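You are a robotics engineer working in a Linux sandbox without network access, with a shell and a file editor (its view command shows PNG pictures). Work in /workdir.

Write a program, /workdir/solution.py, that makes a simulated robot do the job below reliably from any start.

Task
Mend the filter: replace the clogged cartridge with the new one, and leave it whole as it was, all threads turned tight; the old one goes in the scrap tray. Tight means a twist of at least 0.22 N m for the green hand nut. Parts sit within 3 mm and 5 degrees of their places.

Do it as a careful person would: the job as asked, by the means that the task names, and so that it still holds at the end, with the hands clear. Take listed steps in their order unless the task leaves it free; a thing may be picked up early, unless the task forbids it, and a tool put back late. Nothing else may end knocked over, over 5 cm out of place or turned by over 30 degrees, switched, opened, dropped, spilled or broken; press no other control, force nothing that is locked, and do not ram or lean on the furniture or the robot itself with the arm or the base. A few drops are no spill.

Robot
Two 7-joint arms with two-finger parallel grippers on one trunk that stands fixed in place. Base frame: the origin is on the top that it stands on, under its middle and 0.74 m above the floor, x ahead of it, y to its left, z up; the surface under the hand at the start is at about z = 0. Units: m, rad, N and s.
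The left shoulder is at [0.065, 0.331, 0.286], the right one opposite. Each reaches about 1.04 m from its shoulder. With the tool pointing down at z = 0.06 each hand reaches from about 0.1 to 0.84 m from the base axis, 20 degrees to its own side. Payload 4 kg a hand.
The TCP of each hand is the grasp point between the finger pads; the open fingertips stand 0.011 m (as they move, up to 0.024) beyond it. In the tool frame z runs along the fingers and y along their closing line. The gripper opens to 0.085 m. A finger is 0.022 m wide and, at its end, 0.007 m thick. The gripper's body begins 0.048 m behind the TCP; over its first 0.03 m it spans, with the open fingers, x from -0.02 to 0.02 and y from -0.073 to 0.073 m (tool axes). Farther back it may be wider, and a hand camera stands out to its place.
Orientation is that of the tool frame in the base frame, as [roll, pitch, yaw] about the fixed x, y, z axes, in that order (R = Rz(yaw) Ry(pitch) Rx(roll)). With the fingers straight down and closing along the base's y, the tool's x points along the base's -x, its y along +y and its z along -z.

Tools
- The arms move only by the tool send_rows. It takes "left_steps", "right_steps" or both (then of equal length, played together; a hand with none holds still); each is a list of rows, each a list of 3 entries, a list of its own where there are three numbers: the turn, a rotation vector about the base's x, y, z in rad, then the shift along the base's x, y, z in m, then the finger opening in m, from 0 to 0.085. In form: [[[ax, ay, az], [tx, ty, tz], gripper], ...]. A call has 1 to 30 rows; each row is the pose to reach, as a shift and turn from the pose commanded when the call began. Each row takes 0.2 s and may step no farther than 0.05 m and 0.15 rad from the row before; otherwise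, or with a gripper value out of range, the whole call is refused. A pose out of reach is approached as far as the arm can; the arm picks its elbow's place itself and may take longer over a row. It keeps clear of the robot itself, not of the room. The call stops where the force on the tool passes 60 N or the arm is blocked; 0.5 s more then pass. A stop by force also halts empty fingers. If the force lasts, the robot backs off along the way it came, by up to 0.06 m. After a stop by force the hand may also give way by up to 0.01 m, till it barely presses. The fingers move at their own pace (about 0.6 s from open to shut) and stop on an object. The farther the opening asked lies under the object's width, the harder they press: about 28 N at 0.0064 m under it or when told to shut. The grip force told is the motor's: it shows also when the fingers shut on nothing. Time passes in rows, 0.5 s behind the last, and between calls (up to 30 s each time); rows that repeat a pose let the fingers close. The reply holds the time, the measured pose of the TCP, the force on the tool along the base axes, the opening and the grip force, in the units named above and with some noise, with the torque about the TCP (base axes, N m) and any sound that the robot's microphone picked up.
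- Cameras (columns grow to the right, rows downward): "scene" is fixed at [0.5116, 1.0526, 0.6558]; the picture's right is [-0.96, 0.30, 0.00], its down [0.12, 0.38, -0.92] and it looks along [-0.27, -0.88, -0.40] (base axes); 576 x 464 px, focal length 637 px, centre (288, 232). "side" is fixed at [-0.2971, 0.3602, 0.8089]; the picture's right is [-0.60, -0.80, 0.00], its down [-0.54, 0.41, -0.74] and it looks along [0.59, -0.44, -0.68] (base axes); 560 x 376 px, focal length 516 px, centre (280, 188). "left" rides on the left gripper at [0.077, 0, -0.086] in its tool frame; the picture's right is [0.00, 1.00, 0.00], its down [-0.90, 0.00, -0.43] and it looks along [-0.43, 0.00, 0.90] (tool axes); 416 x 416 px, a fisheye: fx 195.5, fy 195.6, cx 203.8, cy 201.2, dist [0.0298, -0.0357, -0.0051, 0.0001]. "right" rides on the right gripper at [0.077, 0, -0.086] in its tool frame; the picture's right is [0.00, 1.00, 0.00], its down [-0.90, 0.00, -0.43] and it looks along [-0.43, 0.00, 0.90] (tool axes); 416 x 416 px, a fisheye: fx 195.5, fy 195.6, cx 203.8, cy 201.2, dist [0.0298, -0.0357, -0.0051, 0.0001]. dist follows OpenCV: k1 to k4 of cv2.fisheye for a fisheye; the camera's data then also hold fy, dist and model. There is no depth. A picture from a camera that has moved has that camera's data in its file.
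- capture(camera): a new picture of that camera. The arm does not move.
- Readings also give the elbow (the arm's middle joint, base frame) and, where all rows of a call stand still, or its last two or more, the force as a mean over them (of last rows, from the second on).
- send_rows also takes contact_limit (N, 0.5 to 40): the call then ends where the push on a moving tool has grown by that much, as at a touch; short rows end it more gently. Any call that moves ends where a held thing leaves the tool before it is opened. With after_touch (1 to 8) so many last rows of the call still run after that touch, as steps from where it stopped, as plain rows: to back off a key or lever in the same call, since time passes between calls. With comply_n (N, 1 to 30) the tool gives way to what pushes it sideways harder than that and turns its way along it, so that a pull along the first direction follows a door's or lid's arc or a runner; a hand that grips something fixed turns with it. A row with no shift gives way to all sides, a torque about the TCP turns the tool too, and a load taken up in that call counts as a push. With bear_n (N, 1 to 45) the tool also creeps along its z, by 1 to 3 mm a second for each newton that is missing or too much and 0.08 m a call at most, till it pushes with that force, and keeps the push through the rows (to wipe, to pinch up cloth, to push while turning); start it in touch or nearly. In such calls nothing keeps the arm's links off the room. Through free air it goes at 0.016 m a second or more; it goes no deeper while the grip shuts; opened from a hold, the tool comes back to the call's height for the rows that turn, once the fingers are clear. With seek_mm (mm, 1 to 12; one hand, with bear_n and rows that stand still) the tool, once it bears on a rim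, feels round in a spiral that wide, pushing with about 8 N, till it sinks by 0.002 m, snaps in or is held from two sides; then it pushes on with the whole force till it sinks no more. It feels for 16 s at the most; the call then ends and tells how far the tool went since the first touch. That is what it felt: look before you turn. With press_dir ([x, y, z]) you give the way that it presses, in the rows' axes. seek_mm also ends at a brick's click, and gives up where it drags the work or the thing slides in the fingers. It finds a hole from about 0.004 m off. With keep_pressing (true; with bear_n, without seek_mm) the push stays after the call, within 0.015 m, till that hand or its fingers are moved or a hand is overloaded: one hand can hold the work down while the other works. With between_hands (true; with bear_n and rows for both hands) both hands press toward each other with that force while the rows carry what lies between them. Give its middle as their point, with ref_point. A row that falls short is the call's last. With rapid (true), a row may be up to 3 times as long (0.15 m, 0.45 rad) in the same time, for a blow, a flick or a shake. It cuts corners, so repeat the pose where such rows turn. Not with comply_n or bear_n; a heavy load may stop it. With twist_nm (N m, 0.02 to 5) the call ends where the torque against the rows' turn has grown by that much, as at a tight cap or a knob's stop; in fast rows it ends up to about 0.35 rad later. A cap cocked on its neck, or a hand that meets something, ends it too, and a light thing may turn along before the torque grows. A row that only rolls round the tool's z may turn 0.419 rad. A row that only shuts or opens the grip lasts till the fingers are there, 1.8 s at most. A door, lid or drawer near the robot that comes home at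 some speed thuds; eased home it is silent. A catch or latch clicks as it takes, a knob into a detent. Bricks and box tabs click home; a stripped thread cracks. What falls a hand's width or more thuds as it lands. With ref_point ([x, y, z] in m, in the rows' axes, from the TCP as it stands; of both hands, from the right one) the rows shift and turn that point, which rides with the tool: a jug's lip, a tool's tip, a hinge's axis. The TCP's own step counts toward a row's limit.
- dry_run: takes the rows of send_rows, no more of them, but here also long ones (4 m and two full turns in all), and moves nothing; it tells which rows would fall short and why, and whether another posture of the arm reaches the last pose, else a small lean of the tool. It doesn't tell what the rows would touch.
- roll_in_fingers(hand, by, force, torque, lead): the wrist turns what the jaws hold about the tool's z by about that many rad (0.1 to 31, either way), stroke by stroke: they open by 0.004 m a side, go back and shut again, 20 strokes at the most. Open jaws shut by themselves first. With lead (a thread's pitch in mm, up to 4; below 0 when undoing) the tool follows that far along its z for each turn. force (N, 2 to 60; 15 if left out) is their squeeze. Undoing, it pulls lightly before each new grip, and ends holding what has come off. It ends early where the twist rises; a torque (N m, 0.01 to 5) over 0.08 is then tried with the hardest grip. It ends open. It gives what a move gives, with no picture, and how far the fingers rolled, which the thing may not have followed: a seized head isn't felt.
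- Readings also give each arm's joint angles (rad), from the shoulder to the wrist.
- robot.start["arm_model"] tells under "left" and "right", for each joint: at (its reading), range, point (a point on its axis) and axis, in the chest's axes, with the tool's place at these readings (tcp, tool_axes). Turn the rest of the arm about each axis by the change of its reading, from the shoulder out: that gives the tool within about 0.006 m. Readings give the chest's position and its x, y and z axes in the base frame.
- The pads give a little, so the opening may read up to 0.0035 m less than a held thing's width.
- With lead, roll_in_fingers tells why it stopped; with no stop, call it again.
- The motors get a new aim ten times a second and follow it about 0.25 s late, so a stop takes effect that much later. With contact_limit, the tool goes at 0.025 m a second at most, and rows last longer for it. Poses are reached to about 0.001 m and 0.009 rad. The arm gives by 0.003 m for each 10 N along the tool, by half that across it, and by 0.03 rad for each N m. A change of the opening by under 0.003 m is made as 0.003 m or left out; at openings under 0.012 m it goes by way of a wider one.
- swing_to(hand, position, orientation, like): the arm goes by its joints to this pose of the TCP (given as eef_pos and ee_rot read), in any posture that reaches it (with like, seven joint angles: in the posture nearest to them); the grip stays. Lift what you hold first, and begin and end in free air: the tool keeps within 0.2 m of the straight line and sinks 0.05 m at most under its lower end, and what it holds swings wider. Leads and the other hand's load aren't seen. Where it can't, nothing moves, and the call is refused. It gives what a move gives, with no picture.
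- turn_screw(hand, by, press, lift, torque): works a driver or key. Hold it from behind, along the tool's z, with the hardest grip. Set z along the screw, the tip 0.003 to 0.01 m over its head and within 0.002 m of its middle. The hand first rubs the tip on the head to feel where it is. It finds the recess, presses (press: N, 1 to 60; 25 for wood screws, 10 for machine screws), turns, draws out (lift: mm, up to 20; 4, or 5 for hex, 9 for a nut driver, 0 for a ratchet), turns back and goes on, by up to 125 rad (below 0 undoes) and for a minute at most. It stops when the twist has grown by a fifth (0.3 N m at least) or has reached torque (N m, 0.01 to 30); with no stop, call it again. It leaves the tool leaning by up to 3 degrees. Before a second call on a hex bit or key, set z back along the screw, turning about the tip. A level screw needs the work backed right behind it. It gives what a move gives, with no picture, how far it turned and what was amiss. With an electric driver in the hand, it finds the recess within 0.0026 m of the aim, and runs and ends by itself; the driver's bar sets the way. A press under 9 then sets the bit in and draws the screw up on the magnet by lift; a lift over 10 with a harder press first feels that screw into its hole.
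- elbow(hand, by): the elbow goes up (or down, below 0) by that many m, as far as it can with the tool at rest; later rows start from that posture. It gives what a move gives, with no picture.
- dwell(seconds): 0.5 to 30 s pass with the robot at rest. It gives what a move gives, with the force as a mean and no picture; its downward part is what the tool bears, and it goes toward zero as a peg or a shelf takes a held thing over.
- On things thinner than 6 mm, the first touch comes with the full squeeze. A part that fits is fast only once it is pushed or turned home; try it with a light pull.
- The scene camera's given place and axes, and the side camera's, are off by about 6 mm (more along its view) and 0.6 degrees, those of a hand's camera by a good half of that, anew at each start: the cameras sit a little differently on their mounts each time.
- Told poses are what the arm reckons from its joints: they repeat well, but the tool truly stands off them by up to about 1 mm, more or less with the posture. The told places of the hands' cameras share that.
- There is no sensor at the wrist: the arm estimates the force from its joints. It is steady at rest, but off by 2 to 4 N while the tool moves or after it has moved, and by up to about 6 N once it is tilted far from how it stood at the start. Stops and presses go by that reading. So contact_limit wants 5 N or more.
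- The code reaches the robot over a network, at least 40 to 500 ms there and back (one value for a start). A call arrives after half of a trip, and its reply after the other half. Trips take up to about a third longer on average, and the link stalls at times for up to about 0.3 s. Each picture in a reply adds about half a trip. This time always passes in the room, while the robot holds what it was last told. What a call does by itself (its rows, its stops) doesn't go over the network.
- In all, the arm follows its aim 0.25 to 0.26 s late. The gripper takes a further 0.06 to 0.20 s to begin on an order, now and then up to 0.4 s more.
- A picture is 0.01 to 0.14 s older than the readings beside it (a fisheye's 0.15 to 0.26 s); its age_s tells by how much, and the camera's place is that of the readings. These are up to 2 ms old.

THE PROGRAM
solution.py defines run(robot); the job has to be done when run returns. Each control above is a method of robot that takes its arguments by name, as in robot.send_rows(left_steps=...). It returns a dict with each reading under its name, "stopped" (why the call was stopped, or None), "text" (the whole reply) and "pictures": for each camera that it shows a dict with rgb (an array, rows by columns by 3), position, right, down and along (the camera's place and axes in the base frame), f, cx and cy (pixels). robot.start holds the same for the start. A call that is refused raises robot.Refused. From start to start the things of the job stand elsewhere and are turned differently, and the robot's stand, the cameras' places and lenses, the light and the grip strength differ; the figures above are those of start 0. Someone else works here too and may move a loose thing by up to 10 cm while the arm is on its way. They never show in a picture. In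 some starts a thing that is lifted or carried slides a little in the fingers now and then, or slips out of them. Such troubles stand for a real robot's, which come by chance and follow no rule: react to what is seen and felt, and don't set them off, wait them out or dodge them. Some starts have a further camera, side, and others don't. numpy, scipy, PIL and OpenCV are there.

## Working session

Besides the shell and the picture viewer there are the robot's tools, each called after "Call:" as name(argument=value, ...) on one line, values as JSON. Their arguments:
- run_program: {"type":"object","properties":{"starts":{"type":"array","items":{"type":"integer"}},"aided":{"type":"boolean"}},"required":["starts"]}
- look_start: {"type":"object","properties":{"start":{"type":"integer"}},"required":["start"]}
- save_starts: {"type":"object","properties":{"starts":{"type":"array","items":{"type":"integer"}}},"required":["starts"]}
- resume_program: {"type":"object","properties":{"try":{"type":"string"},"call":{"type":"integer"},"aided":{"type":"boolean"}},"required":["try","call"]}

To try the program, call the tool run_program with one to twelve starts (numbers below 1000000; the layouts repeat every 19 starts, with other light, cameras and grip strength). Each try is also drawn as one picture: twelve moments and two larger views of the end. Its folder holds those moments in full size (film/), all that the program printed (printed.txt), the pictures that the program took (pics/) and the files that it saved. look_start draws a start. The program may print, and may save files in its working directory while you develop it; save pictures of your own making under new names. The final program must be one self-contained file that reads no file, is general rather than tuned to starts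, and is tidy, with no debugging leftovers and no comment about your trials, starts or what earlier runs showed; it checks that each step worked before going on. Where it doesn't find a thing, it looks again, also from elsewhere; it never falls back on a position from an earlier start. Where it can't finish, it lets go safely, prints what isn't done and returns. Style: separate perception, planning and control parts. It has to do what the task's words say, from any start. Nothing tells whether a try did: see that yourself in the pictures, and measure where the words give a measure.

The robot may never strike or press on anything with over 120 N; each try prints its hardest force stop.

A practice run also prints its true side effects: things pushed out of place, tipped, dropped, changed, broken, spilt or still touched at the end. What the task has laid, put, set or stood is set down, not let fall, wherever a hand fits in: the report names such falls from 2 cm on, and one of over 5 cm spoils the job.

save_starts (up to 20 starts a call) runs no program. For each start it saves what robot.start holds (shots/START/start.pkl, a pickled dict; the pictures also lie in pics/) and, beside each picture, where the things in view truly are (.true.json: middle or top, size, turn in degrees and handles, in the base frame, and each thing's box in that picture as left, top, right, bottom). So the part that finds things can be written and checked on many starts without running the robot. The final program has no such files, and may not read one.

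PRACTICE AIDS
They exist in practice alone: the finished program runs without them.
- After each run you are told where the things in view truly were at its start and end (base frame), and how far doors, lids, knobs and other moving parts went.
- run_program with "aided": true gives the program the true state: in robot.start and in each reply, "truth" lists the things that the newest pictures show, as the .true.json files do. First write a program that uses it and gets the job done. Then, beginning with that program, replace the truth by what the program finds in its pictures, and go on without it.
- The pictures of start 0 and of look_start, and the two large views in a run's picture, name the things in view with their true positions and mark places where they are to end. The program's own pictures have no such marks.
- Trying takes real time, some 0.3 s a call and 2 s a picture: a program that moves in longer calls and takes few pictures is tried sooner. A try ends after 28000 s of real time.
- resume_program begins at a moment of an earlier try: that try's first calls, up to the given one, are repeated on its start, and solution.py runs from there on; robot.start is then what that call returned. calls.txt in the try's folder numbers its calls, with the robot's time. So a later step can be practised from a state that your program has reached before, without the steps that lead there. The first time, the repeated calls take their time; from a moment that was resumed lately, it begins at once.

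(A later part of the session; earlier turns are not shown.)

View /workdir/v/a.png

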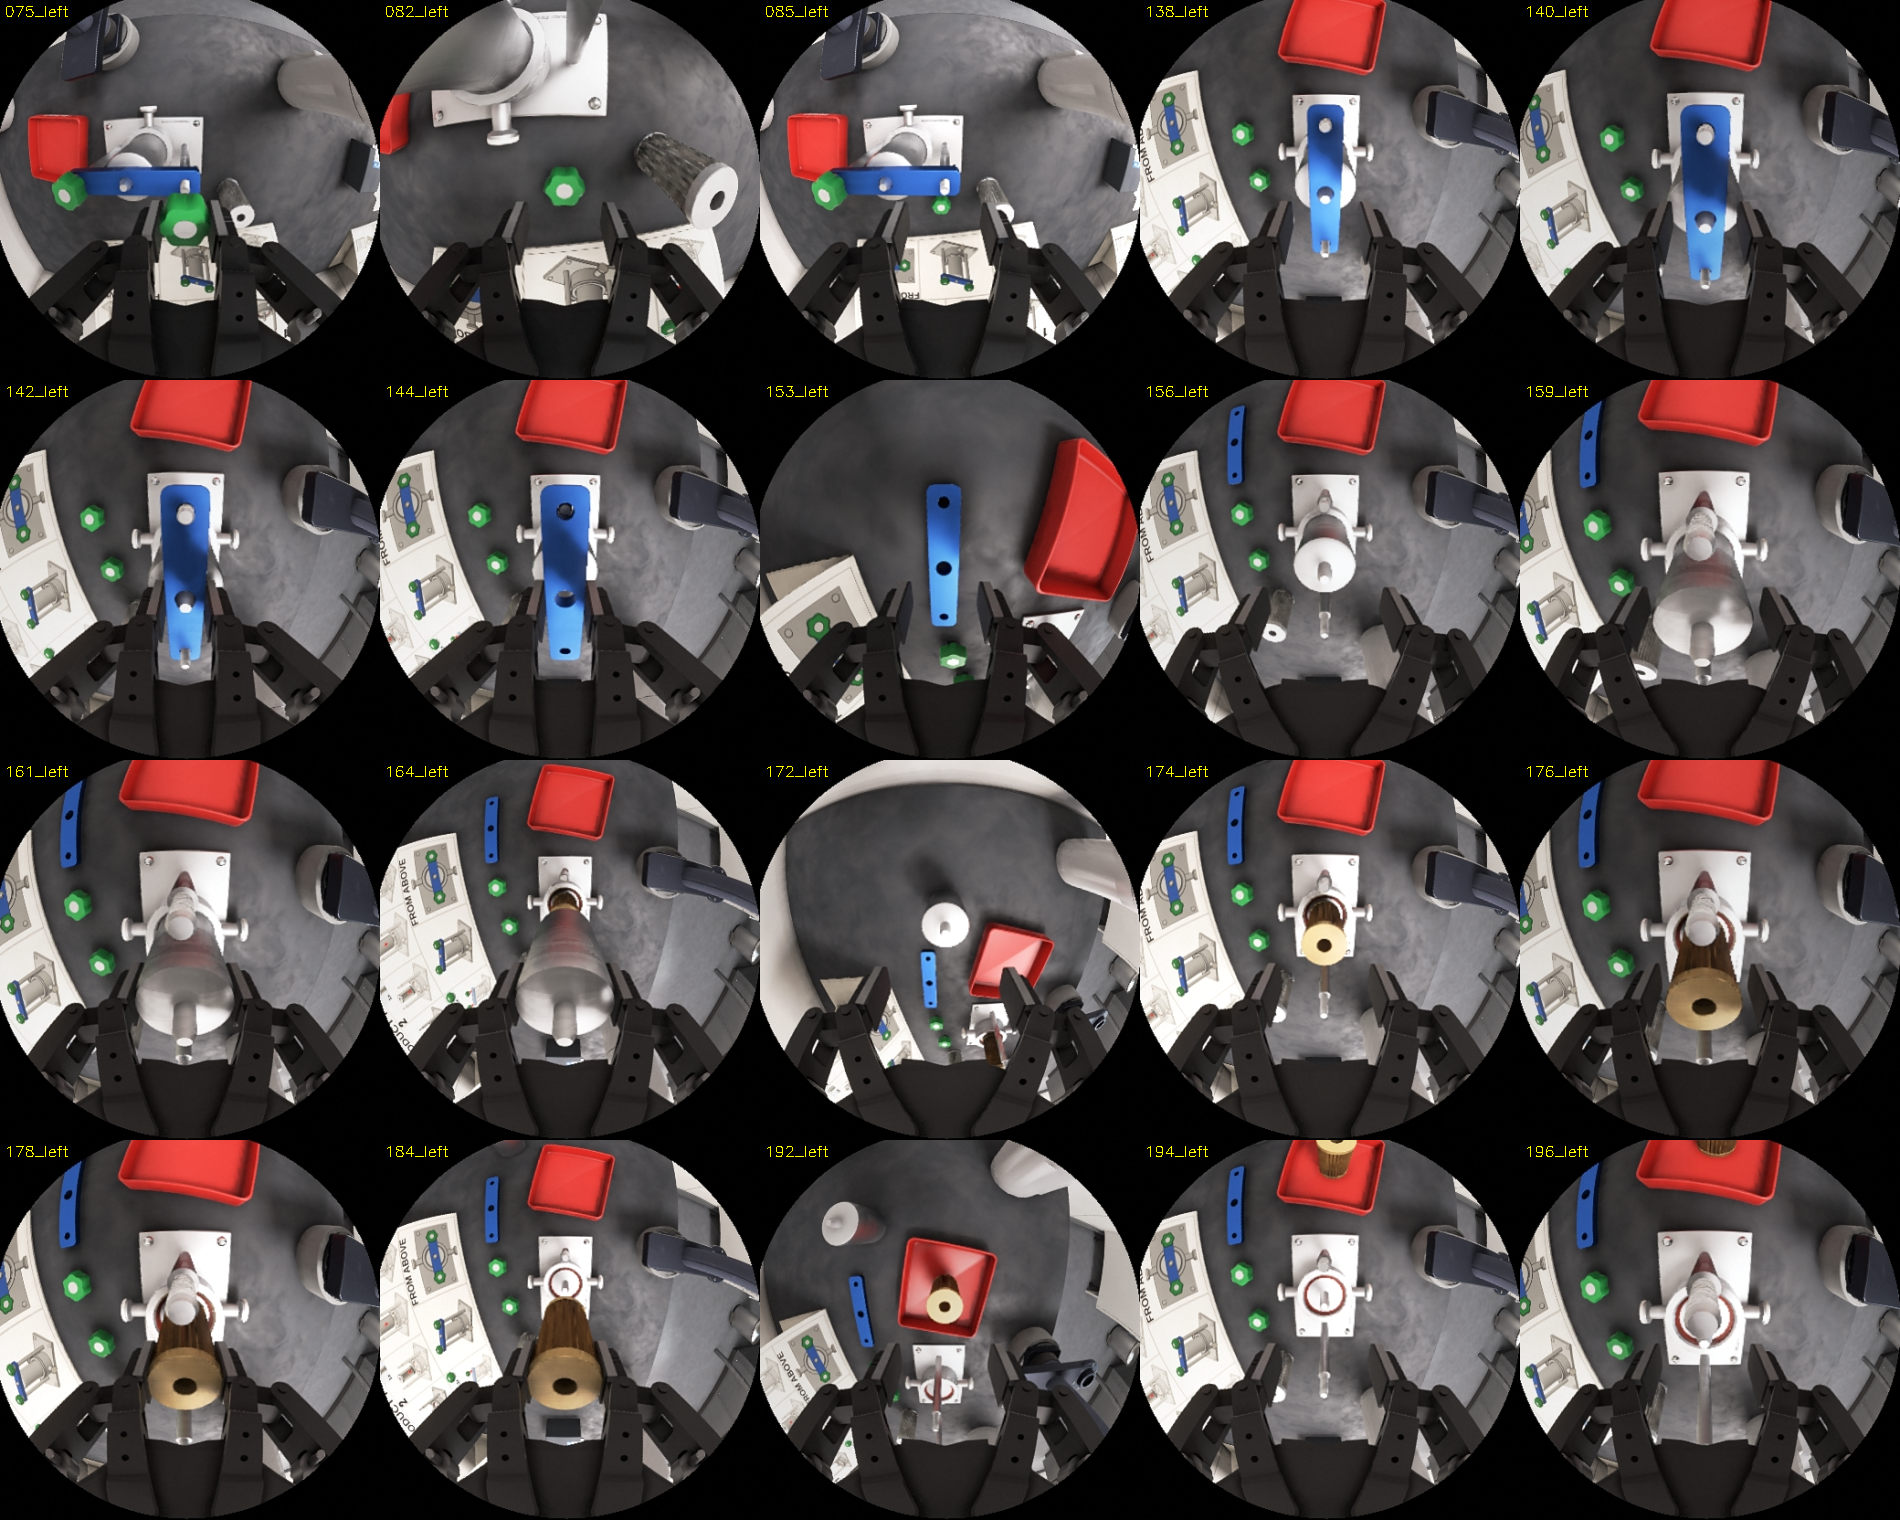

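View /workdir/v/b.png

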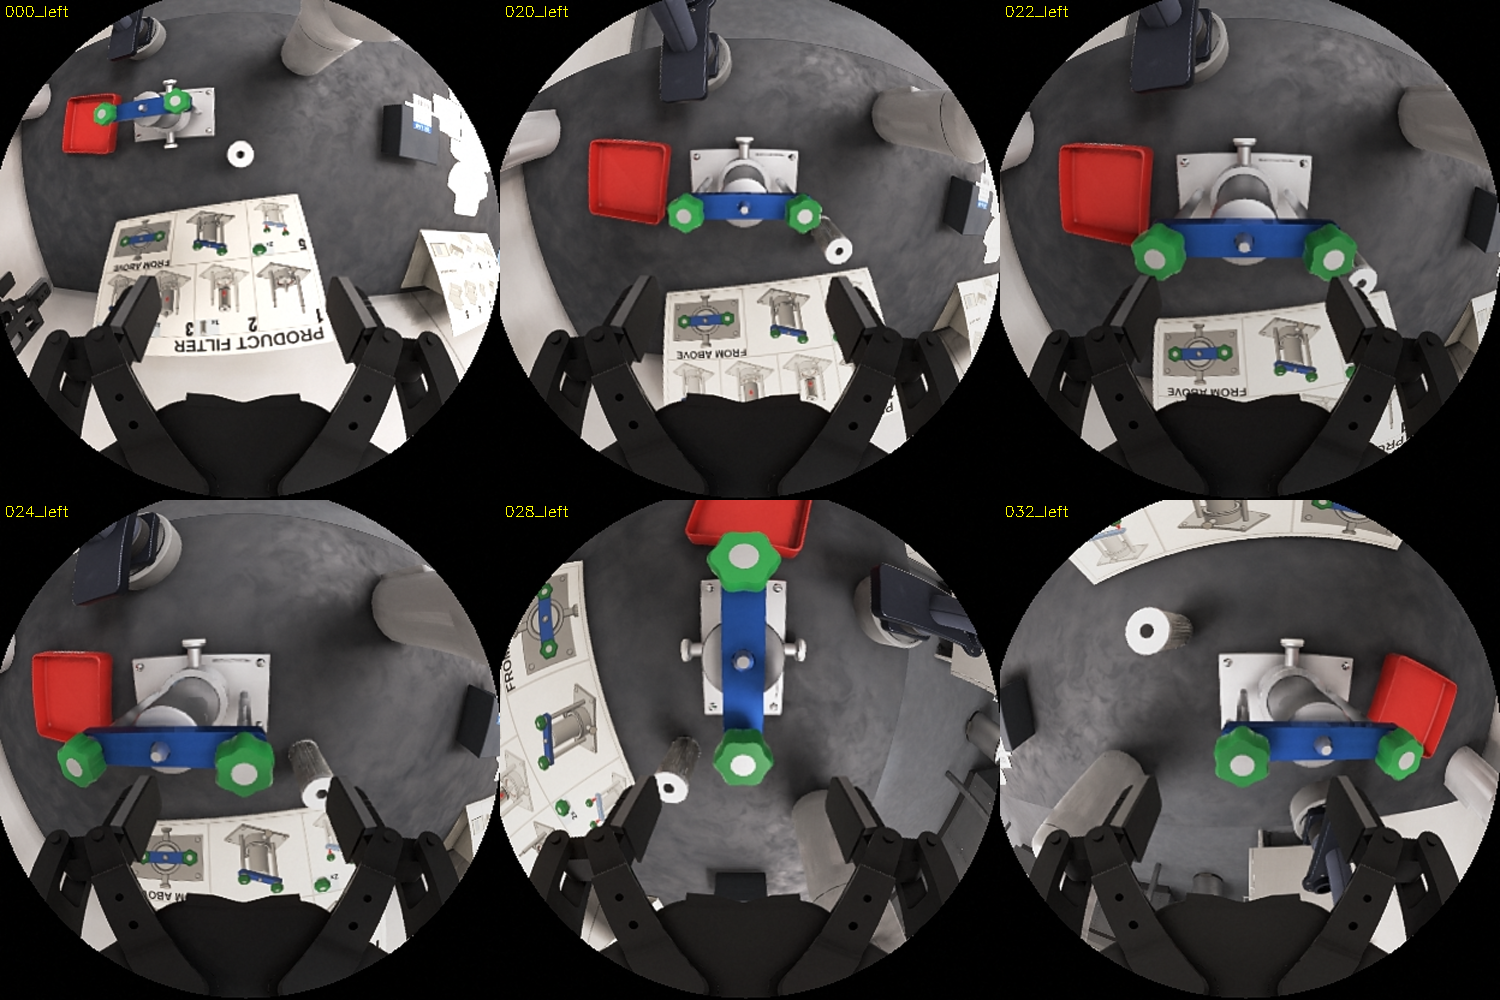

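```bash
mkdir -p /workdir/src && cd /workdir && cat > exp8.py <<'EOF'
import math, time, pickle
from dataclasses import dataclass, replace
import numpy as np
from scipy.spatial.transform import Rotation
SH={'left':np.array([0.06,0.33,0.286]),'right':np.array([0.06,-0.33,0.286])}
def wrap(a): return (a+math.pi)%(2*math.pi)-math.pi
def mid(side,p): return math.atan2(p[1]-SH[side][1],p[0]-SH[side][0])+math.pi
@dataclass
class Pose:
    pos: np.ndarray
    yaw: float
    lean: float=0.0
    @property
    def rot(s): return Rotation.from_euler('ZY',[s.yaw,s.lean]).as_matrix()@np.diag([-1.,1,-1])
    def at(s,z): return Pose(np.array([s.pos[0],s.pos[1],z]),s.yaw,s.lean)
def between(a,b,step,turn=0.14):
    n=max(1,math.ceil(np.linalg.norm(b.pos-a.pos)/step),math.ceil(math.hypot(b.yaw-a.yaw,b.lean-a.lean)/turn))
    return [Pose(a.pos+(b.pos-a.pos)*t,a.yaw+(b.yaw-a.yaw)*t,a.lean+(b.lean-a.lean)*t) for t in np.arange(1,n+1)/n]
class Arm:
    def __init__(s,robot,side):
        s.r=robot; s.side=side; s.read(robot.start); s.g=0.085
    def read(s,r):
        k=s.side; s.last=r
        s.pos=np.array(r[k+'_eef_pos']); s.rot=Rotation.from_euler('xyz',r[k+'_ee_rot']).as_matrix(); s.gap=r[k+'_finger_gap']
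        s.f=np.array(r[k+'_ft_force']); s.q=r[k+'_joint angles']; s.elbow=np.array(r[k+'_elbow']); s.gf=r[k+'_gripper_force']
    @property
    def pose(s):
        yaw=math.atan2(-s.rot[0,1],s.rot[1,1]); z=s.rot[:,2]
        lean=math.atan2(-(z[0]*math.cos(yaw)+z[1]*math.sin(yaw)),-z[2])
        near=mid(s.side,s.pos)+(s.q[6] if s.side=='right' else -s.q[6])
        return Pose(s.pos.copy(),near+wrap(yaw-near),lean)
    def P(s,p,yaw,lean=0):
        m=mid(s.side,p); return Pose(np.array(p,float),m+wrap(yaw-m),lean)
    def rows(s,poses,p0,R0):
        return [[Rotation.from_matrix(q.rot@R0.T).as_rotvec().tolist(),(q.pos-p0).tolist(),s.g] for q in poses]
    def go(s,*way,g=None,step=0.04,hold=0,tag='',**kw):
        if g is not None: s.g=g
        poses=[]; a=s.pose
        for b in way: poses+=between(a,b,step); a=b
        poses+=[a]*hold; p0,R0=s.pos,s.rot
        for i in range(0,len(poses),20):
            ch=poses[i:i+20]
            r=s.r.send_rows(**{s.side+'_steps':s.rows(ch,p0,R0)},**kw); s.read(r); p0,R0=ch[-1].pos,ch[-1].rot
            if r['stopped'] or np.linalg.norm(s.pos-p0)>0.01:
                s.say(tag+' STOP'); 
                if 'contact_limit' not in kw: print(r['text'][:600])
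                return False
        s.say(tag); return True
    def grip(s,g,n=2):
        s.g=g; s.read(s.r.send_rows(**{s.side+'_steps':[[[0,0,0],[0,0,0],g]]*n}))
    def can(s,*way):
        poses=[]; a=s.pose
        for b in way: poses+=between(a,b,0.3,1.0); a=b
        return 'every row is in reach' in s.r.dry_run(**{s.side+'_steps':s.rows(poses,s.pos,s.rot)})['text']
    def say(s,tag):
        c=[t for t in s.last.get('truth',[]) if t['name']=='new cartridge']
        rel=(np.round(s.rot.T@(np.array(c[0]['centre'])-s.pos)*1000,1),c[0]['centre'],c[0]['yaw'],c[0]['tilt']) if c else None
        p=s.pose
        print(tag,s.side,'t',s.last['clock'],s.pos.round(4),round(math.degrees(p.yaw),1),round(math.degrees(p.lean),1),'gap',s.gap,s.gf,'F',s.f,'q7',s.q[6],'elb',s.elbow.round(2),rel,s.last['stopped'])
    def park(s):
        sg=1 if s.side=='left' else -1
        p=s.pose
        s.go(p.at(max(p.pos[2],0.36)),s.P([0.33,sg*0.24,0.5],math.pi),s.P([0.36,sg*0.30,0.78],math.pi,math.radians(50)),step=0.048,tag='park')
    def unpark(s):
        sg=1 if s.side=='left' else -1
        s.go(s.P([0.33,sg*0.24,0.5],math.pi),step=0.048,tag='unpark')
def truth(r,name): return [t for t in r['truth'] if t['name']==name]
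def run(robot):
    t0=time.time()
    A={k:Arm(robot,k) for k in SH}
    F=np.array(truth(robot.start,'clamp yoke')[0]['centre'][:2]); C=np.array(truth(robot.start,'new cartridge')[0]['centre'][:2])
    far=max(A,key=lambda k:np.linalg.norm(SH[k][:2]-C)); near=[k for k in A if k!=far][0]
    A[far].park()
    log=[]
    for k in (near,far):
        a=A[k]; sg=1 if k=='left' else -1
        if k==far: A[near].park(); a.unpark()
        def view(nadir,z,yaw,off=0.077):
            p=np.array([nadir[0]+off*math.cos(yaw),nadir[1]+off*math.sin(yaw),z])
            if a.go(a.P(p,yaw),hold=2,tag='view'):
                log.append((k,robot.capture(camera=k)['pictures'][k],a.pos,a.rot))
        view([0.26,F[1]],0.36,math.pi)
        view([0.24,F[1]-sg*0.2],0.36,math.pi)
        m=mid(k,F)
        a.go(a.P([*F,0.36],m+2.3*sg))
        for d in (2.3,0.8,-0.8,-2.3): view(F,0.225,m+d*sg,0.03)
        view(F,0.34,m-2.0*sg,0.03)
    pickle.dump((log,robot.start['truth']),open('survey.pkl','wb'))
    a=A[far]
    for i in range(5):
        c=truth(a.last,'new cartridge')
        if not c: robot.capture(camera='scene'); a.grip(a.g); c=truth(a.last,'new cartridge')
        C=np.array(c[0]['centre'][:2])
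        if c[0]['tilt']>5: print('toppled'); break
        m=mid(far,C)
        for d in (0.8,-0.8,0,1.6,-1.6,2.3,-2.3):
            g=a.P([*C,0.085],m+d)
            if np.linalg.norm(g.pos[:2]-0.1*np.array([math.cos(g.yaw),math.sin(g.yaw)])-F)>0.11 and a.can(a.pose.at(0.3),g.at(0.3),g): break
        else: print('no reach'); break
        a.go(a.pose.at(0.3),g.at(0.3),g.at(0.15),g=0.06,hold=2,tag='hover')
        if i==0: robot.capture(camera=far); a.grip(a.g)
        c=truth(a.last,'new cartridge')
        if c and np.linalg.norm(np.array(c[0]['centre'][:2])-C)>0.003: print('MOVED'); continue
        a.go(g,step=0.02,hold=1,tag='down')
        c=truth(a.last,'new cartridge')
        if c and np.linalg.norm(np.array(c[0]['centre'][:2])-C)>0.003: print('MOVED late'); continue
        if i==0: robot.capture(camera=far)
        a.grip(0.03,3); a.say('shut')
        if i==0: robot.capture(camera=far)
        top=a.P([*F,0.29],g.yaw)
        ok=True
        for tag,w in (('lift',g.at(0.12)),('lift',g.at(0.29)),('carry',top),('back',g.at(0.29)),('low',g.at(0.11))):
            if not a.go(w,step=0.03,hold=1,tag=tag) or a.gap<0.035: ok=False; break
        if not ok:
            print('LOST'); a.grip(0.06,10); robot.capture(camera=far); robot.capture(camera='scene'); a.grip(0.06); a.say('after'); continue
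        if i==4: robot.capture(camera=far)
        a.go(g.at(0.078),step=0.003,contact_limit=6,tag='set')
        a.grip(0.06); a.go(g.at(0.17),tag='off')
    print('real',time.time()-t0)
EOF
cp exp8.py solution.py
```

```text
(no output)
```

Call:
run_program(starts=[19,20,21,22,23,24,25,26,27,28,29,30], aided=true)

```text
start 19: the program ran to its end; ended at 167 s after 101 calls; force stops 0; side effects: none; picture: runs/010_start19/film.png
truly, at the start (base frame, m): new cartridge middle [0.27, 0.208, 0.048], turned 124.0 degrees; filter bell middle [0.189, 0.07, 0.101], turned -90.0 degrees; clamp yoke middle [0.189, 0.07, 0.146], turned -90.0 degrees; green hand nut middle [0.189, 0.126, 0.165], turned -90.0 degrees; green hand nut middle [0.189, 0.014, 0.165], turned -90.0 degrees; scrap tray top [0.178, -0.125, 0.004], turned 79.0 degrees; filter leaflet middle [0.483, 0.132, 0.133], turned -82.0 degrees; scrap tray middle [0.178, -0.125, 0.018], turned -101.0 degrees
truly, at the end (base frame, m): new cartridge middle [0.271, 0.208, 0.048], turned 114.0 degrees; filter bell middle [0.189, 0.07, 0.101], turned -90.0 degrees; clamp yoke middle [0.189, 0.07, 0.146], turned -90.0 degrees; green hand nut middle [0.189, 0.126, 0.165], turned -90.0 degrees; green hand nut middle [0.189, 0.014, 0.165], turned -90.0 degrees; scrap tray top [0.178, -0.125, 0.004], turned 79.0 degrees; filter leaflet middle [0.483, 0.132, 0.133], turned -82.0 degrees; scrap tray middle [0.178, -0.125, 0.018], turned -101.0 degrees; label feeder middle [0.19, 0.575, 0.038], turned -90.0 degrees; label middle [0.144, 0.575, 0.075], turned -90.0 degrees
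p 0.04 32.1 F [0.7 0.2 0.9] q7 0.548 elb [ 0.25 -0.06  0.55] (array([ 0.4, -0.6, 39.1]), [0.271, 0.207, 0.048], 115.0, 1) stopped in row 10 (right hand): the force on the tool changed by as much as was asked; the commanded pose now lies on the row's line, as far along as the tool got
off right t 147.1 [0.271  0.2066 0.1707] 294.7 0.4 gap 0.06 0.1 F [ 0.3 -0.1 -1.8] q7 0.586 elb [ 0.23 -0.09  0.58] (array([  0.4,   0.4, 122.7]), [0.271, 0.208, 0.048], 115.0, 0) None
hover right t 149.9 [0.2703 0.2084 0.1491] 294.3 -0.2 gap 0.06 0.1 F [0.9 1.1 0.2] q7 0.571 elb [ 0.23 -0.08  0.58] (array([ -0.3,   0.4, 101.1]), [0.271, 0.208, 0.048], 115.0, 0) None
down right t 151.5 [0.2714 0.2081 0.085 ] 294.3 -0.2 gap 0.06 0.1 F [ 0.3 -0.2 -1.2] q7 0.546 elb [ 0.24 -0.06  0.55] (array([ 0.2, -0.4, 37. ]), [0.271, 0.208, 0.048], 115.0, 0) None
shut right t 152.8 [0.2714 0.2081 0.0849] 294.3 -0.2 gap 0.04 32.5 F [ 0.3  0.  -1.1] q7 0.546 elb [ 0.24 -0.06  0.55] (array([ 0.2, -0.4, 36.9]), [0.271, 0.208, 0.048], 114.0, 0) None
lift right t 154.0 [0.2709 0.2084 0.1207] 294.3 -0.2 gap 0.04 32.9 F [ 0.1 -0.2 -1.2] q7 0.56 elb [ 0.24 -0.07  0.57] (array([-0.3, -0.1, 36.7]), [0.271, 0.208, 0.084], 114.0, 0) None
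lift right t 156.0 [0.2708 0.2075 0.2897] 294.9 0.3 gap 0.04 32.6 F [ 0.3 -0.1 -0.7] q7 0.641 elb [ 0.21 -0.1   0.61] (array([-0.7,  0.1, 36.7]), [0.271, 0.207, 0.253], 115.0, 1) None
carry right t 158.0 [0.1893 0.0698 0.2897] 294.3 -0.0 gap 0.04 33.2 F [ 0.8  0.7 -1.6] q7 0.567 elb [ 0.15 -0.23  0.68] (array([-0.6, -0.7, 36.7]), [0.189, 0.069, 0.253], 114.0, 0) None
back right t 159.9 [0.2712 0.2086 0.2895] 294.4 -0.2 gap 0.04 32.8 F [-0.2 -1.1 -1.6] q7 0.628 elb [ 0.21 -0.1   0.6 ] (array([-0.3, -0.4, 36.5]), [0.271, 0.208, 0.253], 114.0, 0) None
low right t 161.9 [0.2706 0.2076 0.11  ] 294.4 0.3 gap 0.04 33.4 F [-0.3 -0.4 -0.9] q7 0.56 elb [ 0.24 -0.07  0.56] (array([-0.5, -0.7, 37. ]), [0.27, 0.207, 0.073], 114.0, 1) None
set STOP right t 164.8 [0.2709 0.2084 0.0851] 294.4 -0.0 gap 0.04 32.7 F [-1.2  0.1  0.7] q7 0.545 elb [ 0.24 -0.06  0.55] (array([-0.4, -0.2, 37.1]), [0.271, 0.208, 0.048], 114.0, 0) stopped in row 11 (right hand): the force on the tool changed by as much as was asked; the commanded pose now lies on the row's line, as far along as the tool got
off right t 167.4 [0.2712 0.2074 0.1704] 294.4 -0.0 gap 0.06 0.1 F [ 0.6 -1.1 -1. ] q7 0.579 elb [ 0.23 -0.09  0.58] (array([  0.6,  -0.4, 122.4]), [0.271, 0.208, 0.048], 114.0, 0) None
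real 280.7340626716614

start 20: the program ran to its end; ended at 170 s after 101 calls; force stops 0; side effects: none; picture: runs/010_start20/film.png
truly, at the start (base frame, m): new cartridge middle [0.27, 0.219, 0.048], turned 87.0 degrees; filter bell middle [0.189, 0.07, 0.101], turned -90.0 degrees; clamp yoke middle [0.189, 0.07, 0.146], turned -90.0 degrees; green hand nut middle [0.189, 0.126, 0.165], turned -90.0 degrees; green hand nut middle [0.189, 0.014, 0.165], turned -90.0 degrees; scrap tray top [0.133, -0.161, 0.004], turned 97.0 degrees; filter leaflet middle [0.462, 0.175, 0.133], turned -84.0 degrees; scrap tray middle [0.133, -0.161, 0.018], turned -83.0 degrees
truly, at the end (base frame, m): new cartridge middle [0.269, 0.219, 0.048], turned 85.0 degrees; filter bell middle [0.189, 0.07, 0.101], turned -90.0 degrees; clamp yoke middle [0.189, 0.07, 0.146], turned -90.0 degrees; green hand nut middle [0.189, 0.126, 0.165], turned -90.0 degrees; green hand nut middle [0.189, 0.014, 0.165], turned -90.0 degrees; scrap tray top [0.133, -0.161, 0.004], turned 97.0 degrees; filter leaflet middle [0.462, 0.175, 0.133], turned -84.0 degrees; label feeder middle [0.19, 0.575, 0.038], turned -90.0 degrees; label middle [0.144, 0.575, 0.075], turned -90.0 degrees; scrap tray middle [0.133, -0.161, 0.018], turned -83.0 degrees
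 0.552 elb [ 0.24 -0.06  0.55] (array([-0.7,  0. , 37.7]), [0.269, 0.218, 0.048], 85.0, 0) stopped in row 11 (right hand): the force on the tool changed by as much as was asked; the commanded pose now lies on the row's line, as far along as the tool got
off right t 149.3 [0.2688 0.2178 0.1699] 295.0 0.1 gap 0.06 0.1 F [ 1.5  1.3 -0.8] q7 0.59 elb [ 0.23 -0.08  0.58] (array([  0.8,   0.3, 121.9]), [0.269, 0.219, 0.048], 85.0, 0) None
hover right t 152.2 [0.269  0.2187 0.1505] 295.1 0.1 gap 0.06 0.0 F [ 1.2 -0.7 -0.1] q7 0.593 elb [ 0.23 -0.07  0.57] (array([1.000e-01, 7.000e-01, 1.025e+02]), [0.269, 0.219, 0.048], 85.0, 0) None
down right t 153.8 [0.269  0.2187 0.085 ] 295.2 -0.2 gap 0.06 0.1 F [ 0.4  1.8 -1.3] q7 0.562 elb [ 0.24 -0.05  0.55] (array([ 0.4,  0.1, 37. ]), [0.269, 0.219, 0.048], 85.0, 0) None
shut right t 155.3 [0.269  0.2187 0.0852] 294.7 -0.2 gap 0.0413 42.4 F [ 0.8  1.8 -0.8] q7 0.555 elb [ 0.24 -0.05  0.55] (array([ 0.4,  0.1, 37.2]), [0.269, 0.219, 0.048], 85.0, 0) None
lift right t 156.5 [0.2695 0.2196 0.12  ] 295.2 -0.2 gap 0.0413 42.5 F [-0.3  0.8 -2. ] q7 0.578 elb [ 0.23 -0.06  0.56] (array([-0.2, -0.8, 37. ]), [0.269, 0.219, 0.083], 85.0, 0) None
lift right t 158.5 [0.269  0.2183 0.2899] 295.2 0.2 gap 0.0413 42.2 F [ 1.6  0.9 -1.9] q7 0.648 elb [ 0.21 -0.09  0.6 ] (array([ 0.5,  0.4, 36.9]), [0.269, 0.219, 0.253], 85.0, 0) None
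carry right t 160.5 [0.189  0.0698 0.2898] 294.6 0.3 gap 0.0413 42.6 F [ 0.4  0.  -2.1] q7 0.583 elb [ 0.15 -0.23  0.69] (array([-0. ,  0.1, 36.8]), [0.189, 0.07, 0.253], 85.0, 0) None
back right t 162.5 [0.2686 0.2199 0.2894] 295.2 -0.2 gap 0.0413 42.5 F [ 1.6  0.6 -1.4] q7 0.642 elb [ 0.21 -0.09  0.6 ] (array([ 0.1,  0.3, 37.4]), [0.269, 0.22, 0.252], 85.0, 0) None
low right t 164.5 [0.2689 0.2185 0.1096] 295.2 -0.2 gap 0.0413 42.9 F [ 1.4 -0.8 -0.6] q7 0.571 elb [ 0.24 -0.06  0.56] (array([-0.3, -0.2, 36.6]), [0.269, 0.218, 0.073], 85.0, 0) None
set STOP right t 167.6 [0.2692 0.2192 0.0852] 294.8 0.2 gap 0.0413 42.4 F [ 1.4  1.4 -1.4] q7 0.56 elb [ 0.24 -0.06  0.55] (array([-0.2, -0.2, 37.2]), [0.269, 0.219, 0.048], 85.0, 0) stopped in row 11 (right hand): the force on the tool changed by as much as was asked; the commanded pose now lies on the row's line, as far along as the tool got
off right t 170.0 [0.2691 0.2191 0.1706] 294.8 0.3 gap 0.0595 0.1 F [ 2.4 -0.2 -2. ] q7 0.593 elb [ 0.23 -0.08  0.58] (array([-7.000e-01, -1.000e-01,  1.226e+02]), [0.269, 0.219, 0.048], 85.0, 0) None
real 243.0133833885193

start 21: the program ran to its end; ended at 188 s after 101 calls; force stops 0; side effects: none; picture: runs/010_start21/film.png
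truly, at the start (base frame, m): new cartridge middle [0.228, 0.16, 0.048], turned -36.0 degrees; filter bell middle [0.139, 0.02, 0.101], turned -90.0 degrees; clamp yoke middle [0.139, 0.02, 0.146], turned -90.0 degrees; green hand nut middle [0.139, 0.076, 0.165], turned -90.0 degrees; green hand nut middle [0.139, -0.036, 0.165], turned -90.0 degrees; scrap tray top [0.269, -0.095, 0.004], turned 89.0 degrees; filter leaflet middle [0.428, 0.256, 0.133], turned -86.0 degrees
truly, at the end (base frame, m): new cartridge middle [0.23, 0.159, 0.048], turned -34.0 degrees; filter bell middle [0.139, 0.02, 0.101], turned -90.0 degrees; clamp yoke middle [0.139, 0.02, 0.146], turned -90.0 degrees; green hand nut middle [0.139, 0.076, 0.165], turned -90.0 degrees; green hand nut middle [0.139, -0.036, 0.165], turned -90.0 degrees; scrap tray top [0.269, -0.095, 0.004], turned 89.0 degrees; filter leaflet middle [0.428, 0.256, 0.133], turned -86.0 degrees; scrap tray middle [0.269, -0.095, 0.018], turned -91.0 degrees; label feeder middle [0.14, 0.525, 0.038], turned -90.0 degrees; label middle [0.094, 0.525, 0.075], turned -90.0 degrees
.6 -1.4  0.5] q7 0.469 elb [ 0.23 -0.09  0.58] (array([-0.5, -0.3, 37.3]), [0.23, 0.159, 0.048], -35.0, 0) stopped in row 11 (right hand): the force on the tool changed by as much as was asked; the commanded pose now lies on the row's line, as far along as the tool got
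off right t 164.6 [0.2307 0.1587 0.1699] 296.5 0.0 gap 0.0601 0.0 F [ 0.2 -1.   0.4] q7 0.522 elb [ 0.22 -0.12  0.62] (array([  0.6,  -0.7, 121.9]), [0.23, 0.159, 0.048], -35.0, 0) None
hover right t 167.8 [0.2299 0.1593 0.1502] 297.1 0.1 gap 0.0601 0.1 F [-0.4 -0.7  1. ] q7 0.518 elb [ 0.22 -0.12  0.61] (array([ -0.5,  -0.4, 102.2]), [0.23, 0.159, 0.048], -35.0, 0) None
down right t 169.5 [0.2291 0.1593 0.0846] 296.6 0.0 gap 0.0601 0.0 F [ 0.7 -1.1  0.9] q7 0.478 elb [ 0.24 -0.09  0.58] (array([-0.7,  0.9, 36.6]), [0.23, 0.159, 0.048], -35.0, 0) None
shut right t 171.3 [0.2292 0.1593 0.0849] 296.6 0.0 gap 0.0412 39.1 F [ 0.1 -1.7  1.7] q7 0.478 elb [ 0.24 -0.09  0.58] (array([-0.2, -0.1, 36.9]), [0.229, 0.159, 0.048], -34.0, 0) None
lift right t 172.6 [0.2307 0.159  0.1205] 296.6 0.1 gap 0.0412 39.4 F [ 0.4 -0.8  0.9] q7 0.494 elb [ 0.23 -0.11  0.6 ] (array([-0.2,  0.1, 37.5]), [0.231, 0.159, 0.083], -34.0, 1) None
lift right t 174.8 [0.2294 0.1588 0.2895] 296.6 -0.1 gap 0.0412 39.1 F [ 0.3 -1.3  0.1] q7 0.583 elb [ 0.2  -0.15  0.64] (array([-0. ,  0.6, 36.5]), [0.23, 0.159, 0.253], -34.0, 1) None
carry right t 176.9 [0.1393 0.0199 0.29  ] 296.6 0.1 gap 0.0412 39.8 F [ 1.2 -0.8 -0.5] q7 0.562 elb [ 0.12 -0.28  0.7 ] (array([ 0.1, -0.2, 37. ]), [0.139, 0.02, 0.253], -34.0, 0) None
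back right t 179.1 [0.23   0.1597 0.2896] 296.6 0.1 gap 0.0412 39.3 F [ 1.  -2.2 -0.4] q7 0.585 elb [ 0.2  -0.15  0.64] (array([-0.7, -0.3, 36.6]), [0.23, 0.159, 0.253], -34.0, 0) None
low right t 181.2 [0.2296 0.1582 0.1099] 296.7 -0.3 gap 0.0412 39.4 F [ 2.3 -2.1  0.9] q7 0.483 elb [ 0.23 -0.1   0.6 ] (array([-0.2,  0.1, 36.9]), [0.23, 0.158, 0.073], -34.0, 1) None
set STOP right t 184.7 [0.2302 0.1589 0.0851] 296.6 -0.1 gap 0.0412 39.0 F [ 0.9 -0.6  1.7] q7 0.476 elb [ 0.23 -0.09  0.58] (array([ 0.3,  0.1, 37.1]), [0.23, 0.159, 0.048], -34.0, 0) stopped in row 11 (right hand): the force on the tool changed by as much as was asked; the commanded pose now lies on the row's line, as far along as the tool got
off right t 187.8 [0.2309 0.1591 0.1704] 296.6 0.2 gap 0.0601 0.1 F [ 2.2 -1.4  0.8] q7 0.522 elb [ 0.22 -0.12  0.62] (array([ -0.2,  -1.7, 122.4]), [0.23, 0.159, 0.048], -34.0, 0) None
real 299.98794198036194

start 22: the program ran to its end; ended at 196 s after 101 calls; force stops 0; side effects: none; picture: runs/010_start22/film.png
truly, at the start (base frame, m): new cartridge middle [0.284, 0.1, 0.048], turned 138.0 degrees; filter bell middle [0.189, -0.03, 0.101], turned -90.0 degrees; clamp yoke middle [0.189, -0.03, 0.146], turned -90.0 degrees; green hand nut middle [0.189, 0.026, 0.165], turned -90.0 degrees; green hand nut middle [0.189, -0.086, 0.165], turned -90.0 degrees; scrap tray top [0.34, -0.118, 0.004], turned 57.0 degrees; filter leaflet middle [0.472, 0.208, 0.133], turned -87.0 degrees; scrap tray middle [0.34, -0.118, 0.018], turned -123.0 degrees
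truly, at the end (base frame, m): new cartridge middle [0.287, 0.099, 0.048], turned 144.0 degrees; filter bell middle [0.189, -0.03, 0.101], turned -90.0 degrees; clamp yoke middle [0.189, -0.03, 0.146], turned -90.0 degrees; green hand nut middle [0.189, 0.026, 0.165], turned -90.0 degrees; green hand nut middle [0.189, -0.086, 0.165], turned -90.0 degrees; scrap tray top [0.34, -0.118, 0.004], turned 57.0 degrees; filter leaflet middle [0.472, 0.208, 0.133], turned -87.0 degrees; scrap tray middle [0.34, -0.118, 0.018], turned -123.0 degrees; label feeder middle [0.19, 0.475, 0.038], turned -90.0 degrees; label middle [0.144, 0.475, 0.075], turned -90.0 degrees
33.4 F [-0.2  0.   1.2] q7 1.459 elb [ 0.05 -0.01  0.56] (array([-0.3,  1.1, 37.1]), [0.287, 0.099, 0.048], 144.0, 0) stopped in row 11 (right hand): the force on the tool changed by as much as was asked; the commanded pose now lies on the row's line, as far along as the tool got
off right t 172.6 [0.2854 0.1007 0.1707] 288.3 -0.0 gap 0.0601 0.1 F [-0.3  0.2 -0.2] q7 1.375 elb [ 0.03 -0.05  0.6 ] (array([ -2.1,   0.5, 122.7]), [0.287, 0.099, 0.048], 144.0, 0) None
hover right t 176.0 [0.2881 0.0981 0.1496] 287.7 -0.0 gap 0.0601 0.2 F [ 0.9  0.5 -0.1] q7 1.393 elb [ 0.04 -0.04  0.59] (array([  1.2,  -0.6, 101.6]), [0.287, 0.099, 0.048], 144.0, 0) None
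down right t 177.9 [0.2867 0.0992 0.0847] 288.2 0.2 gap 0.0601 0.1 F [0.4 0.4 0.9] q7 1.473 elb [ 0.05 -0.01  0.56] (array([-0.4,  0.3, 36.7]), [0.287, 0.099, 0.048], 144.0, 0) None
shut right t 179.5 [0.2866 0.0992 0.0851] 288.2 0.3 gap 0.04 34.2 F [0.2 0.3 1.3] q7 1.473 elb [ 0.05 -0.01  0.56] (array([-0.5,  0.4, 37.1]), [0.287, 0.099, 0.048], 144.0, 0) None
lift right t 180.9 [0.2874 0.0996 0.1199] 287.7 -0.2 gap 0.04 34.2 F [ 0.6  0.3 -1. ] q7 1.422 elb [ 0.04 -0.03  0.58] (array([-0.6,  0.5, 36.9]), [0.288, 0.099, 0.083], 144.0, 0) None
lift right t 183.1 [0.2873 0.0984 0.2903] 288.1 0.2 gap 0.04 33.9 F [ 0.3  0.2 -0.9] q7 1.278 elb [ 0.03 -0.09  0.63] (array([-0.7,  0.5, 37.3]), [0.288, 0.098, 0.253], 144.0, 0) None
carry right t 185.3 [ 0.188  -0.03    0.2898] 287.7 -0.1 gap 0.04 34.1 F [1.  0.1 0. ] q7 1.035 elb [-0.01 -0.26  0.7 ] (array([-0.2,  1. , 36.8]), [0.189, -0.03, 0.253], 144.0, 0) None
back right t 187.5 [0.2878 0.0997 0.2896] 288.2 0.1 gap 0.04 33.5 F [-0.7 -0.5 -0.3] q7 1.278 elb [ 0.04 -0.09  0.63] (array([-1.1,  0.9, 36.6]), [0.289, 0.099, 0.253], 144.0, 0) None
low right t 189.8 [0.2871 0.0982 0.1104] 287.7 -0.1 gap 0.04 34.0 F [ 0.4  0.3 -1. ] q7 1.433 elb [ 0.04 -0.02  0.57] (array([-0.4,  0.8, 37.4]), [0.288, 0.098, 0.073], 144.0, 0) None
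set STOP right t 193.2 [0.2863 0.0993 0.085 ] 287.7 -0.0 gap 0.04 34.2 F [-0.7  0.1  1.5] q7 1.461 elb [ 0.05 -0.01  0.56] (array([-0.5,  0.6, 37. ]), [0.287, 0.099, 0.048], 144.0, 0) stopped in row 11 (right hand): the force on the tool changed by as much as was asked; the commanded pose now lies on the row's line, as far along as the tool got
off right t 196.2 [0.2873 0.0988 0.1705] 287.8 0.1 gap 0.0601 0.1 F [0.1 0.1 0.2] q7 1.381 elb [ 0.03 -0.05  0.6 ] (array([  0. ,  -0.3, 122.5]), [0.287, 0.099, 0.048], 144.0, 0) None
real 288.52694821357727

start 23: the program ran to its end; ended at 188 s after 101 calls; force stops 0; side effects: none; picture: runs/010_start23/film.png
truly, at the start (base frame, m): new cartridge middle [0.089, 0.076, 0.048], turned 141.0 degrees; filter bell middle [0.189, 0.02, 0.101], turned -90.0 degrees; clamp yoke middle [0.189, 0.02, 0.146], turned -90.0 degrees; green hand nut middle [0.189, 0.076, 0.165], turned -90.0 degrees; green hand nut middle [0.189, -0.036, 0.165], turned -90.0 degrees; scrap tray top [0.203, -0.202, 0.004], turned 118.0 degrees; filter leaflet middle [0.421, 0.179, 0.133], turned -88.0 degrees; scrap tray middle [0.203, -0.202, 0.018], turned -62.0 degrees
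truly, at the end (base frame, m): new cartridge middle [0.094, 0.078, 0.048], turned 132.0 degrees; filter bell middle [0.189, 0.02, 0.101], turned -90.0 degrees; clamp yoke middle [0.189, 0.02, 0.146], turned -90.0 degrees; green hand nut middle [0.189, 0.076, 0.165], turned -90.0 degrees; green hand nut middle [0.189, -0.036, 0.165], turned -90.0 degrees; scrap tray top [0.203, -0.202, 0.004], turned 118.0 degrees; scrap tray middle [0.203, -0.202, 0.018], turned -62.0 degrees; filter leaflet middle [0.421, 0.179, 0.133], turned -88.0 degrees
7 -0.054 elb [ 0.28 -0.11  0.57] (array([ 0.5,  0.6, 37.6]), [0.093, 0.077, 0.048], 132.0, 1) stopped in row 11 (right hand): the force on the tool changed by as much as was asked; the commanded pose now lies on the row's line, as far along as the tool got
off right t 165.4 [0.0918 0.0756 0.1705] 311.3 0.1 gap 0.0599 0.1 F [ 0.7  0.4 -0.7] q7 0.072 elb [ 0.27 -0.15  0.6 ] (array([  0. ,   2. , 122.5]), [0.093, 0.077, 0.048], 132.0, 0) None
hover right t 168.7 [0.093  0.0771 0.149 ] 311.3 -0.1 gap 0.0599 0.1 F [-0.7 -0.5  0.5] q7 0.047 elb [ 0.27 -0.14  0.6 ] (array([ 1.00e-01, -4.00e-01,  1.01e+02]), [0.093, 0.077, 0.048], 132.0, 0) None
down right t 170.5 [0.0931 0.0772 0.0854] 311.3 -0.1 gap 0.0599 0.1 F [-0.3  1.1  2. ] q7 -0.056 elb [ 0.28 -0.11  0.57] (array([-0. , -0.3, 37.4]), [0.093, 0.077, 0.048], 132.0, 0) None
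shut right t 172.3 [0.0929 0.0772 0.0854] 311.4 -0.1 gap 0.04 30.2 F [-0.2  0.9  0.7] q7 -0.051 elb [ 0.28 -0.11  0.57] (array([ 0.6,  0.7, 37.4]), [0.093, 0.078, 0.048], 132.0, 0) None
lift right t 173.7 [0.0931 0.0769 0.1206] 311.4 -0.1 gap 0.04 30.6 F [ 0.4  1.3 -0.5] q7 0.01 elb [ 0.28 -0.13  0.58] (array([ 1. ,  0.7, 37.6]), [0.093, 0.078, 0.083], 132.0, 0) None
lift right t 176.0 [0.0927 0.0774 0.2903] 311.0 0.2 gap 0.04 30.4 F [ 0.5  1.1 -1.6] q7 0.209 elb [ 0.25 -0.19  0.64] (array([ 0.1,  0.5, 37.3]), [0.093, 0.078, 0.253], 131.0, 0) None
carry right t 177.8 [0.1897 0.019  0.289 ] 311.0 -0.0 gap 0.04 30.1 F [1.  0.7 0.5] q7 0.428 elb [ 0.28 -0.28  0.64] (array([ 0.6,  0.9, 37. ]), [0.19, 0.02, 0.252], 131.0, 0) None
back right t 179.6 [0.0922 0.0775 0.2898] 311.4 -0.1 gap 0.04 29.9 F [1.3 1.4 0.1] q7 0.213 elb [ 0.25 -0.19  0.64] (array([-0.1,  0.8, 36.8]), [0.093, 0.078, 0.253], 132.0, 0) None
low right t 181.8 [0.093  0.0771 0.1103] 311.3 0.1 gap 0.04 30.4 F [ 1.   1.2 -0.2] q7 -0.005 elb [ 0.28 -0.12  0.58] (array([ 0.6,  0.6, 37.3]), [0.093, 0.078, 0.073], 132.0, 0) None
set STOP right t 185.2 [0.0934 0.0774 0.0855] 311.2 0.1 gap 0.04 30.6 F [1.  0.9 2.1] q7 -0.049 elb [ 0.28 -0.11  0.57] (array([ 0.6,  0.2, 37.5]), [0.093, 0.078, 0.048], 132.0, 0) stopped in row 11 (right hand): the force on the tool changed by as much as was asked; the commanded pose now lies on the row's line, as far along as the tool got
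off right t 188.1 [0.0927 0.0761 0.1706] 311.2 0.2 gap 0.0599 0.1 F [ 1.   0.5 -1. ] q7 0.075 elb [ 0.27 -0.15  0.6 ] (array([1.000e-01, 2.300e+00, 1.226e+02]), [0.094, 0.078, 0.048], 132.0, 0) None
real 295.1231789588928

start 24: the program ran to its end; ended at 180 s after 101 calls; force stops 0; side effects: none; picture: runs/010_start24/film.png
truly, at the start (base frame, m): new cartridge middle [0.192, 0.224, 0.048], turned -124.0 degrees; filter bell middle [0.189, -0.03, 0.101], turned -90.0 degrees; clamp yoke middle [0.189, -0.03, 0.146], turned -90.0 degrees; green hand nut middle [0.189, 0.026, 0.165], turned -90.0 degrees; green hand nut middle [0.189, -0.086, 0.165], turned -90.0 degrees; scrap tray top [0.211, -0.273, 0.004], turned 87.0 degrees; filter leaflet middle [0.424, 0.252, 0.133], turned -87.0 degrees
truly, at the end (base frame, m): new cartridge middle [0.192, 0.225, 0.048], turned -130.0 degrees; filter bell middle [0.189, -0.03, 0.101], turned -90.0 degrees; clamp yoke middle [0.189, -0.03, 0.146], turned -90.0 degrees; green hand nut middle [0.189, 0.026, 0.165], turned -90.0 degrees; green hand nut middle [0.189, -0.086, 0.165], turned -90.0 degrees; scrap tray top [0.211, -0.273, 0.004], turned 87.0 degrees; filter leaflet middle [0.424, 0.252, 0.133], turned -87.0 degrees; label middle [0.144, 0.475, 0.075], turned -90.0 degrees; label feeder middle [0.19, 0.475, 0.038], turned -90.0 degrees; mailer right inner wall middle [0.103, 0.612, 0.002], turned to 0.0 degrees (shut 90.0, open 0.0)
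truly, parts that move: mailer right inner wall turns from 90 (shut) to 0 (open) degrees: 0 at the start, 0 to 0 on the way, 0 at the end; mailer right wall top turns from 90 (shut) to 0 (open) degrees: 0 at the start, 0 to 0 on the way, 0 at the end
0.3,  0.5, 36.9]), [0.192, 0.224, 0.048], -129.0, 0) stopped in row 11 (right hand): the force on the tool changed by as much as was asked; the commanded pose now lies on the row's line, as far along as the tool got
off right t 157.2 [0.1922 0.2221 0.1705] 302.2 0.1 gap 0.0601 0.0 F [-1.5 -1.2  0.4] q7 0.548 elb [ 0.2  -0.07  0.59] (array([  1.5,   0.9, 122.5]), [0.192, 0.224, 0.048], -129.0, 0) None
hover right t 160.2 [0.1921 0.2239 0.1495] 302.4 -0.4 gap 0.0601 0.1 F [-1.  -1.9  0.2] q7 0.543 elb [ 0.2  -0.06  0.58] (array([ 8.000e-01, -1.000e-01,  1.015e+02]), [0.192, 0.224, 0.048], -129.0, 0) None
down right t 161.8 [0.192  0.2243 0.0846] 302.9 -0.1 gap 0.0601 0.1 F [-1.5 -3.1  1.4] q7 0.518 elb [ 0.21 -0.05  0.56] (array([-0.2, -0.3, 36.6]), [0.192, 0.224, 0.048], -129.0, 0) None
shut right t 163.5 [0.1922 0.2247 0.0853] 302.9 -0.1 gap 0.0399 36.7 F [-1.9 -2.8  1.9] q7 0.518 elb [ 0.21 -0.05  0.56] (array([-0.9,  0.2, 37.3]), [0.193, 0.224, 0.048], -129.0, 0) None
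lift right t 164.7 [0.1922 0.2233 0.1196] 302.4 0.2 gap 0.0399 36.2 F [-2.7 -1.  -0.2] q7 0.534 elb [ 0.21 -0.06  0.57] (array([-0.3, -0.3, 37.6]), [0.192, 0.223, 0.082], -130.0, 0) None
lift right t 166.7 [0.191  0.2239 0.2903] 302.4 0.2 gap 0.0399 37.0 F [-0.8 -1.5 -0.5] q7 0.609 elb [ 0.18 -0.09  0.61] (array([-0.1,  0.1, 37.3]), [0.191, 0.224, 0.253], -130.0, 0) None
carry right t 169.4 [ 0.1902 -0.0303  0.2895] 302.3 -0.3 gap 0.0399 36.2 F [-1.1 -0.5 -1.1] q7 0.901 elb [ 0.1  -0.31  0.7 ] (array([-0.3, -0.5, 37.5]), [0.19, -0.031, 0.252], -130.0, 0) None
back right t 172.0 [0.1913 0.2247 0.2905] 302.4 -0.1 gap 0.0399 36.4 F [-1.6 -0.9 -1.5] q7 0.599 elb [ 0.19 -0.09  0.61] (array([ 0.5, -0.2, 37.5]), [0.191, 0.225, 0.253], -130.0, 0) None
low right t 174.2 [0.1924 0.2237 0.1092] 302.4 -0.1 gap 0.0399 36.2 F [-1.1 -1.4  0.3] q7 0.518 elb [ 0.21 -0.05  0.56] (array([-0.3, -0.8, 37.2]), [0.192, 0.223, 0.072], -130.0, 0) None
set STOP right t 177.5 [0.1926 0.2251 0.0854] 302.3 0.1 gap 0.0399 37.2 F [-0.9 -2.  -0.2] q7 0.51 elb [ 0.21 -0.05  0.55] (array([-0.4,  0.3, 37.4]), [0.193, 0.225, 0.048], -130.0, 0) stopped in row 11 (right hand): the force on the tool changed by as much as was asked; the commanded pose now lies on the row's line, as far along as the tool got
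off right t 180.0 [0.1922 0.2245 0.1708] 302.6 0.2 gap 0.0601 0.0 F [-1.5 -1.4 -0.2] q7 0.553 elb [ 0.2  -0.07  0.59] (array([ 0.000e+00, -1.000e-01,  1.228e+02]), [0.192, 0.225, 0.048], -130.0, 0) None
real 280.1761758327484

start 25: the program ran to its end; ended at 174 s after 101 calls; force stops 0; side effects: none; picture: runs/010_start25/film.png
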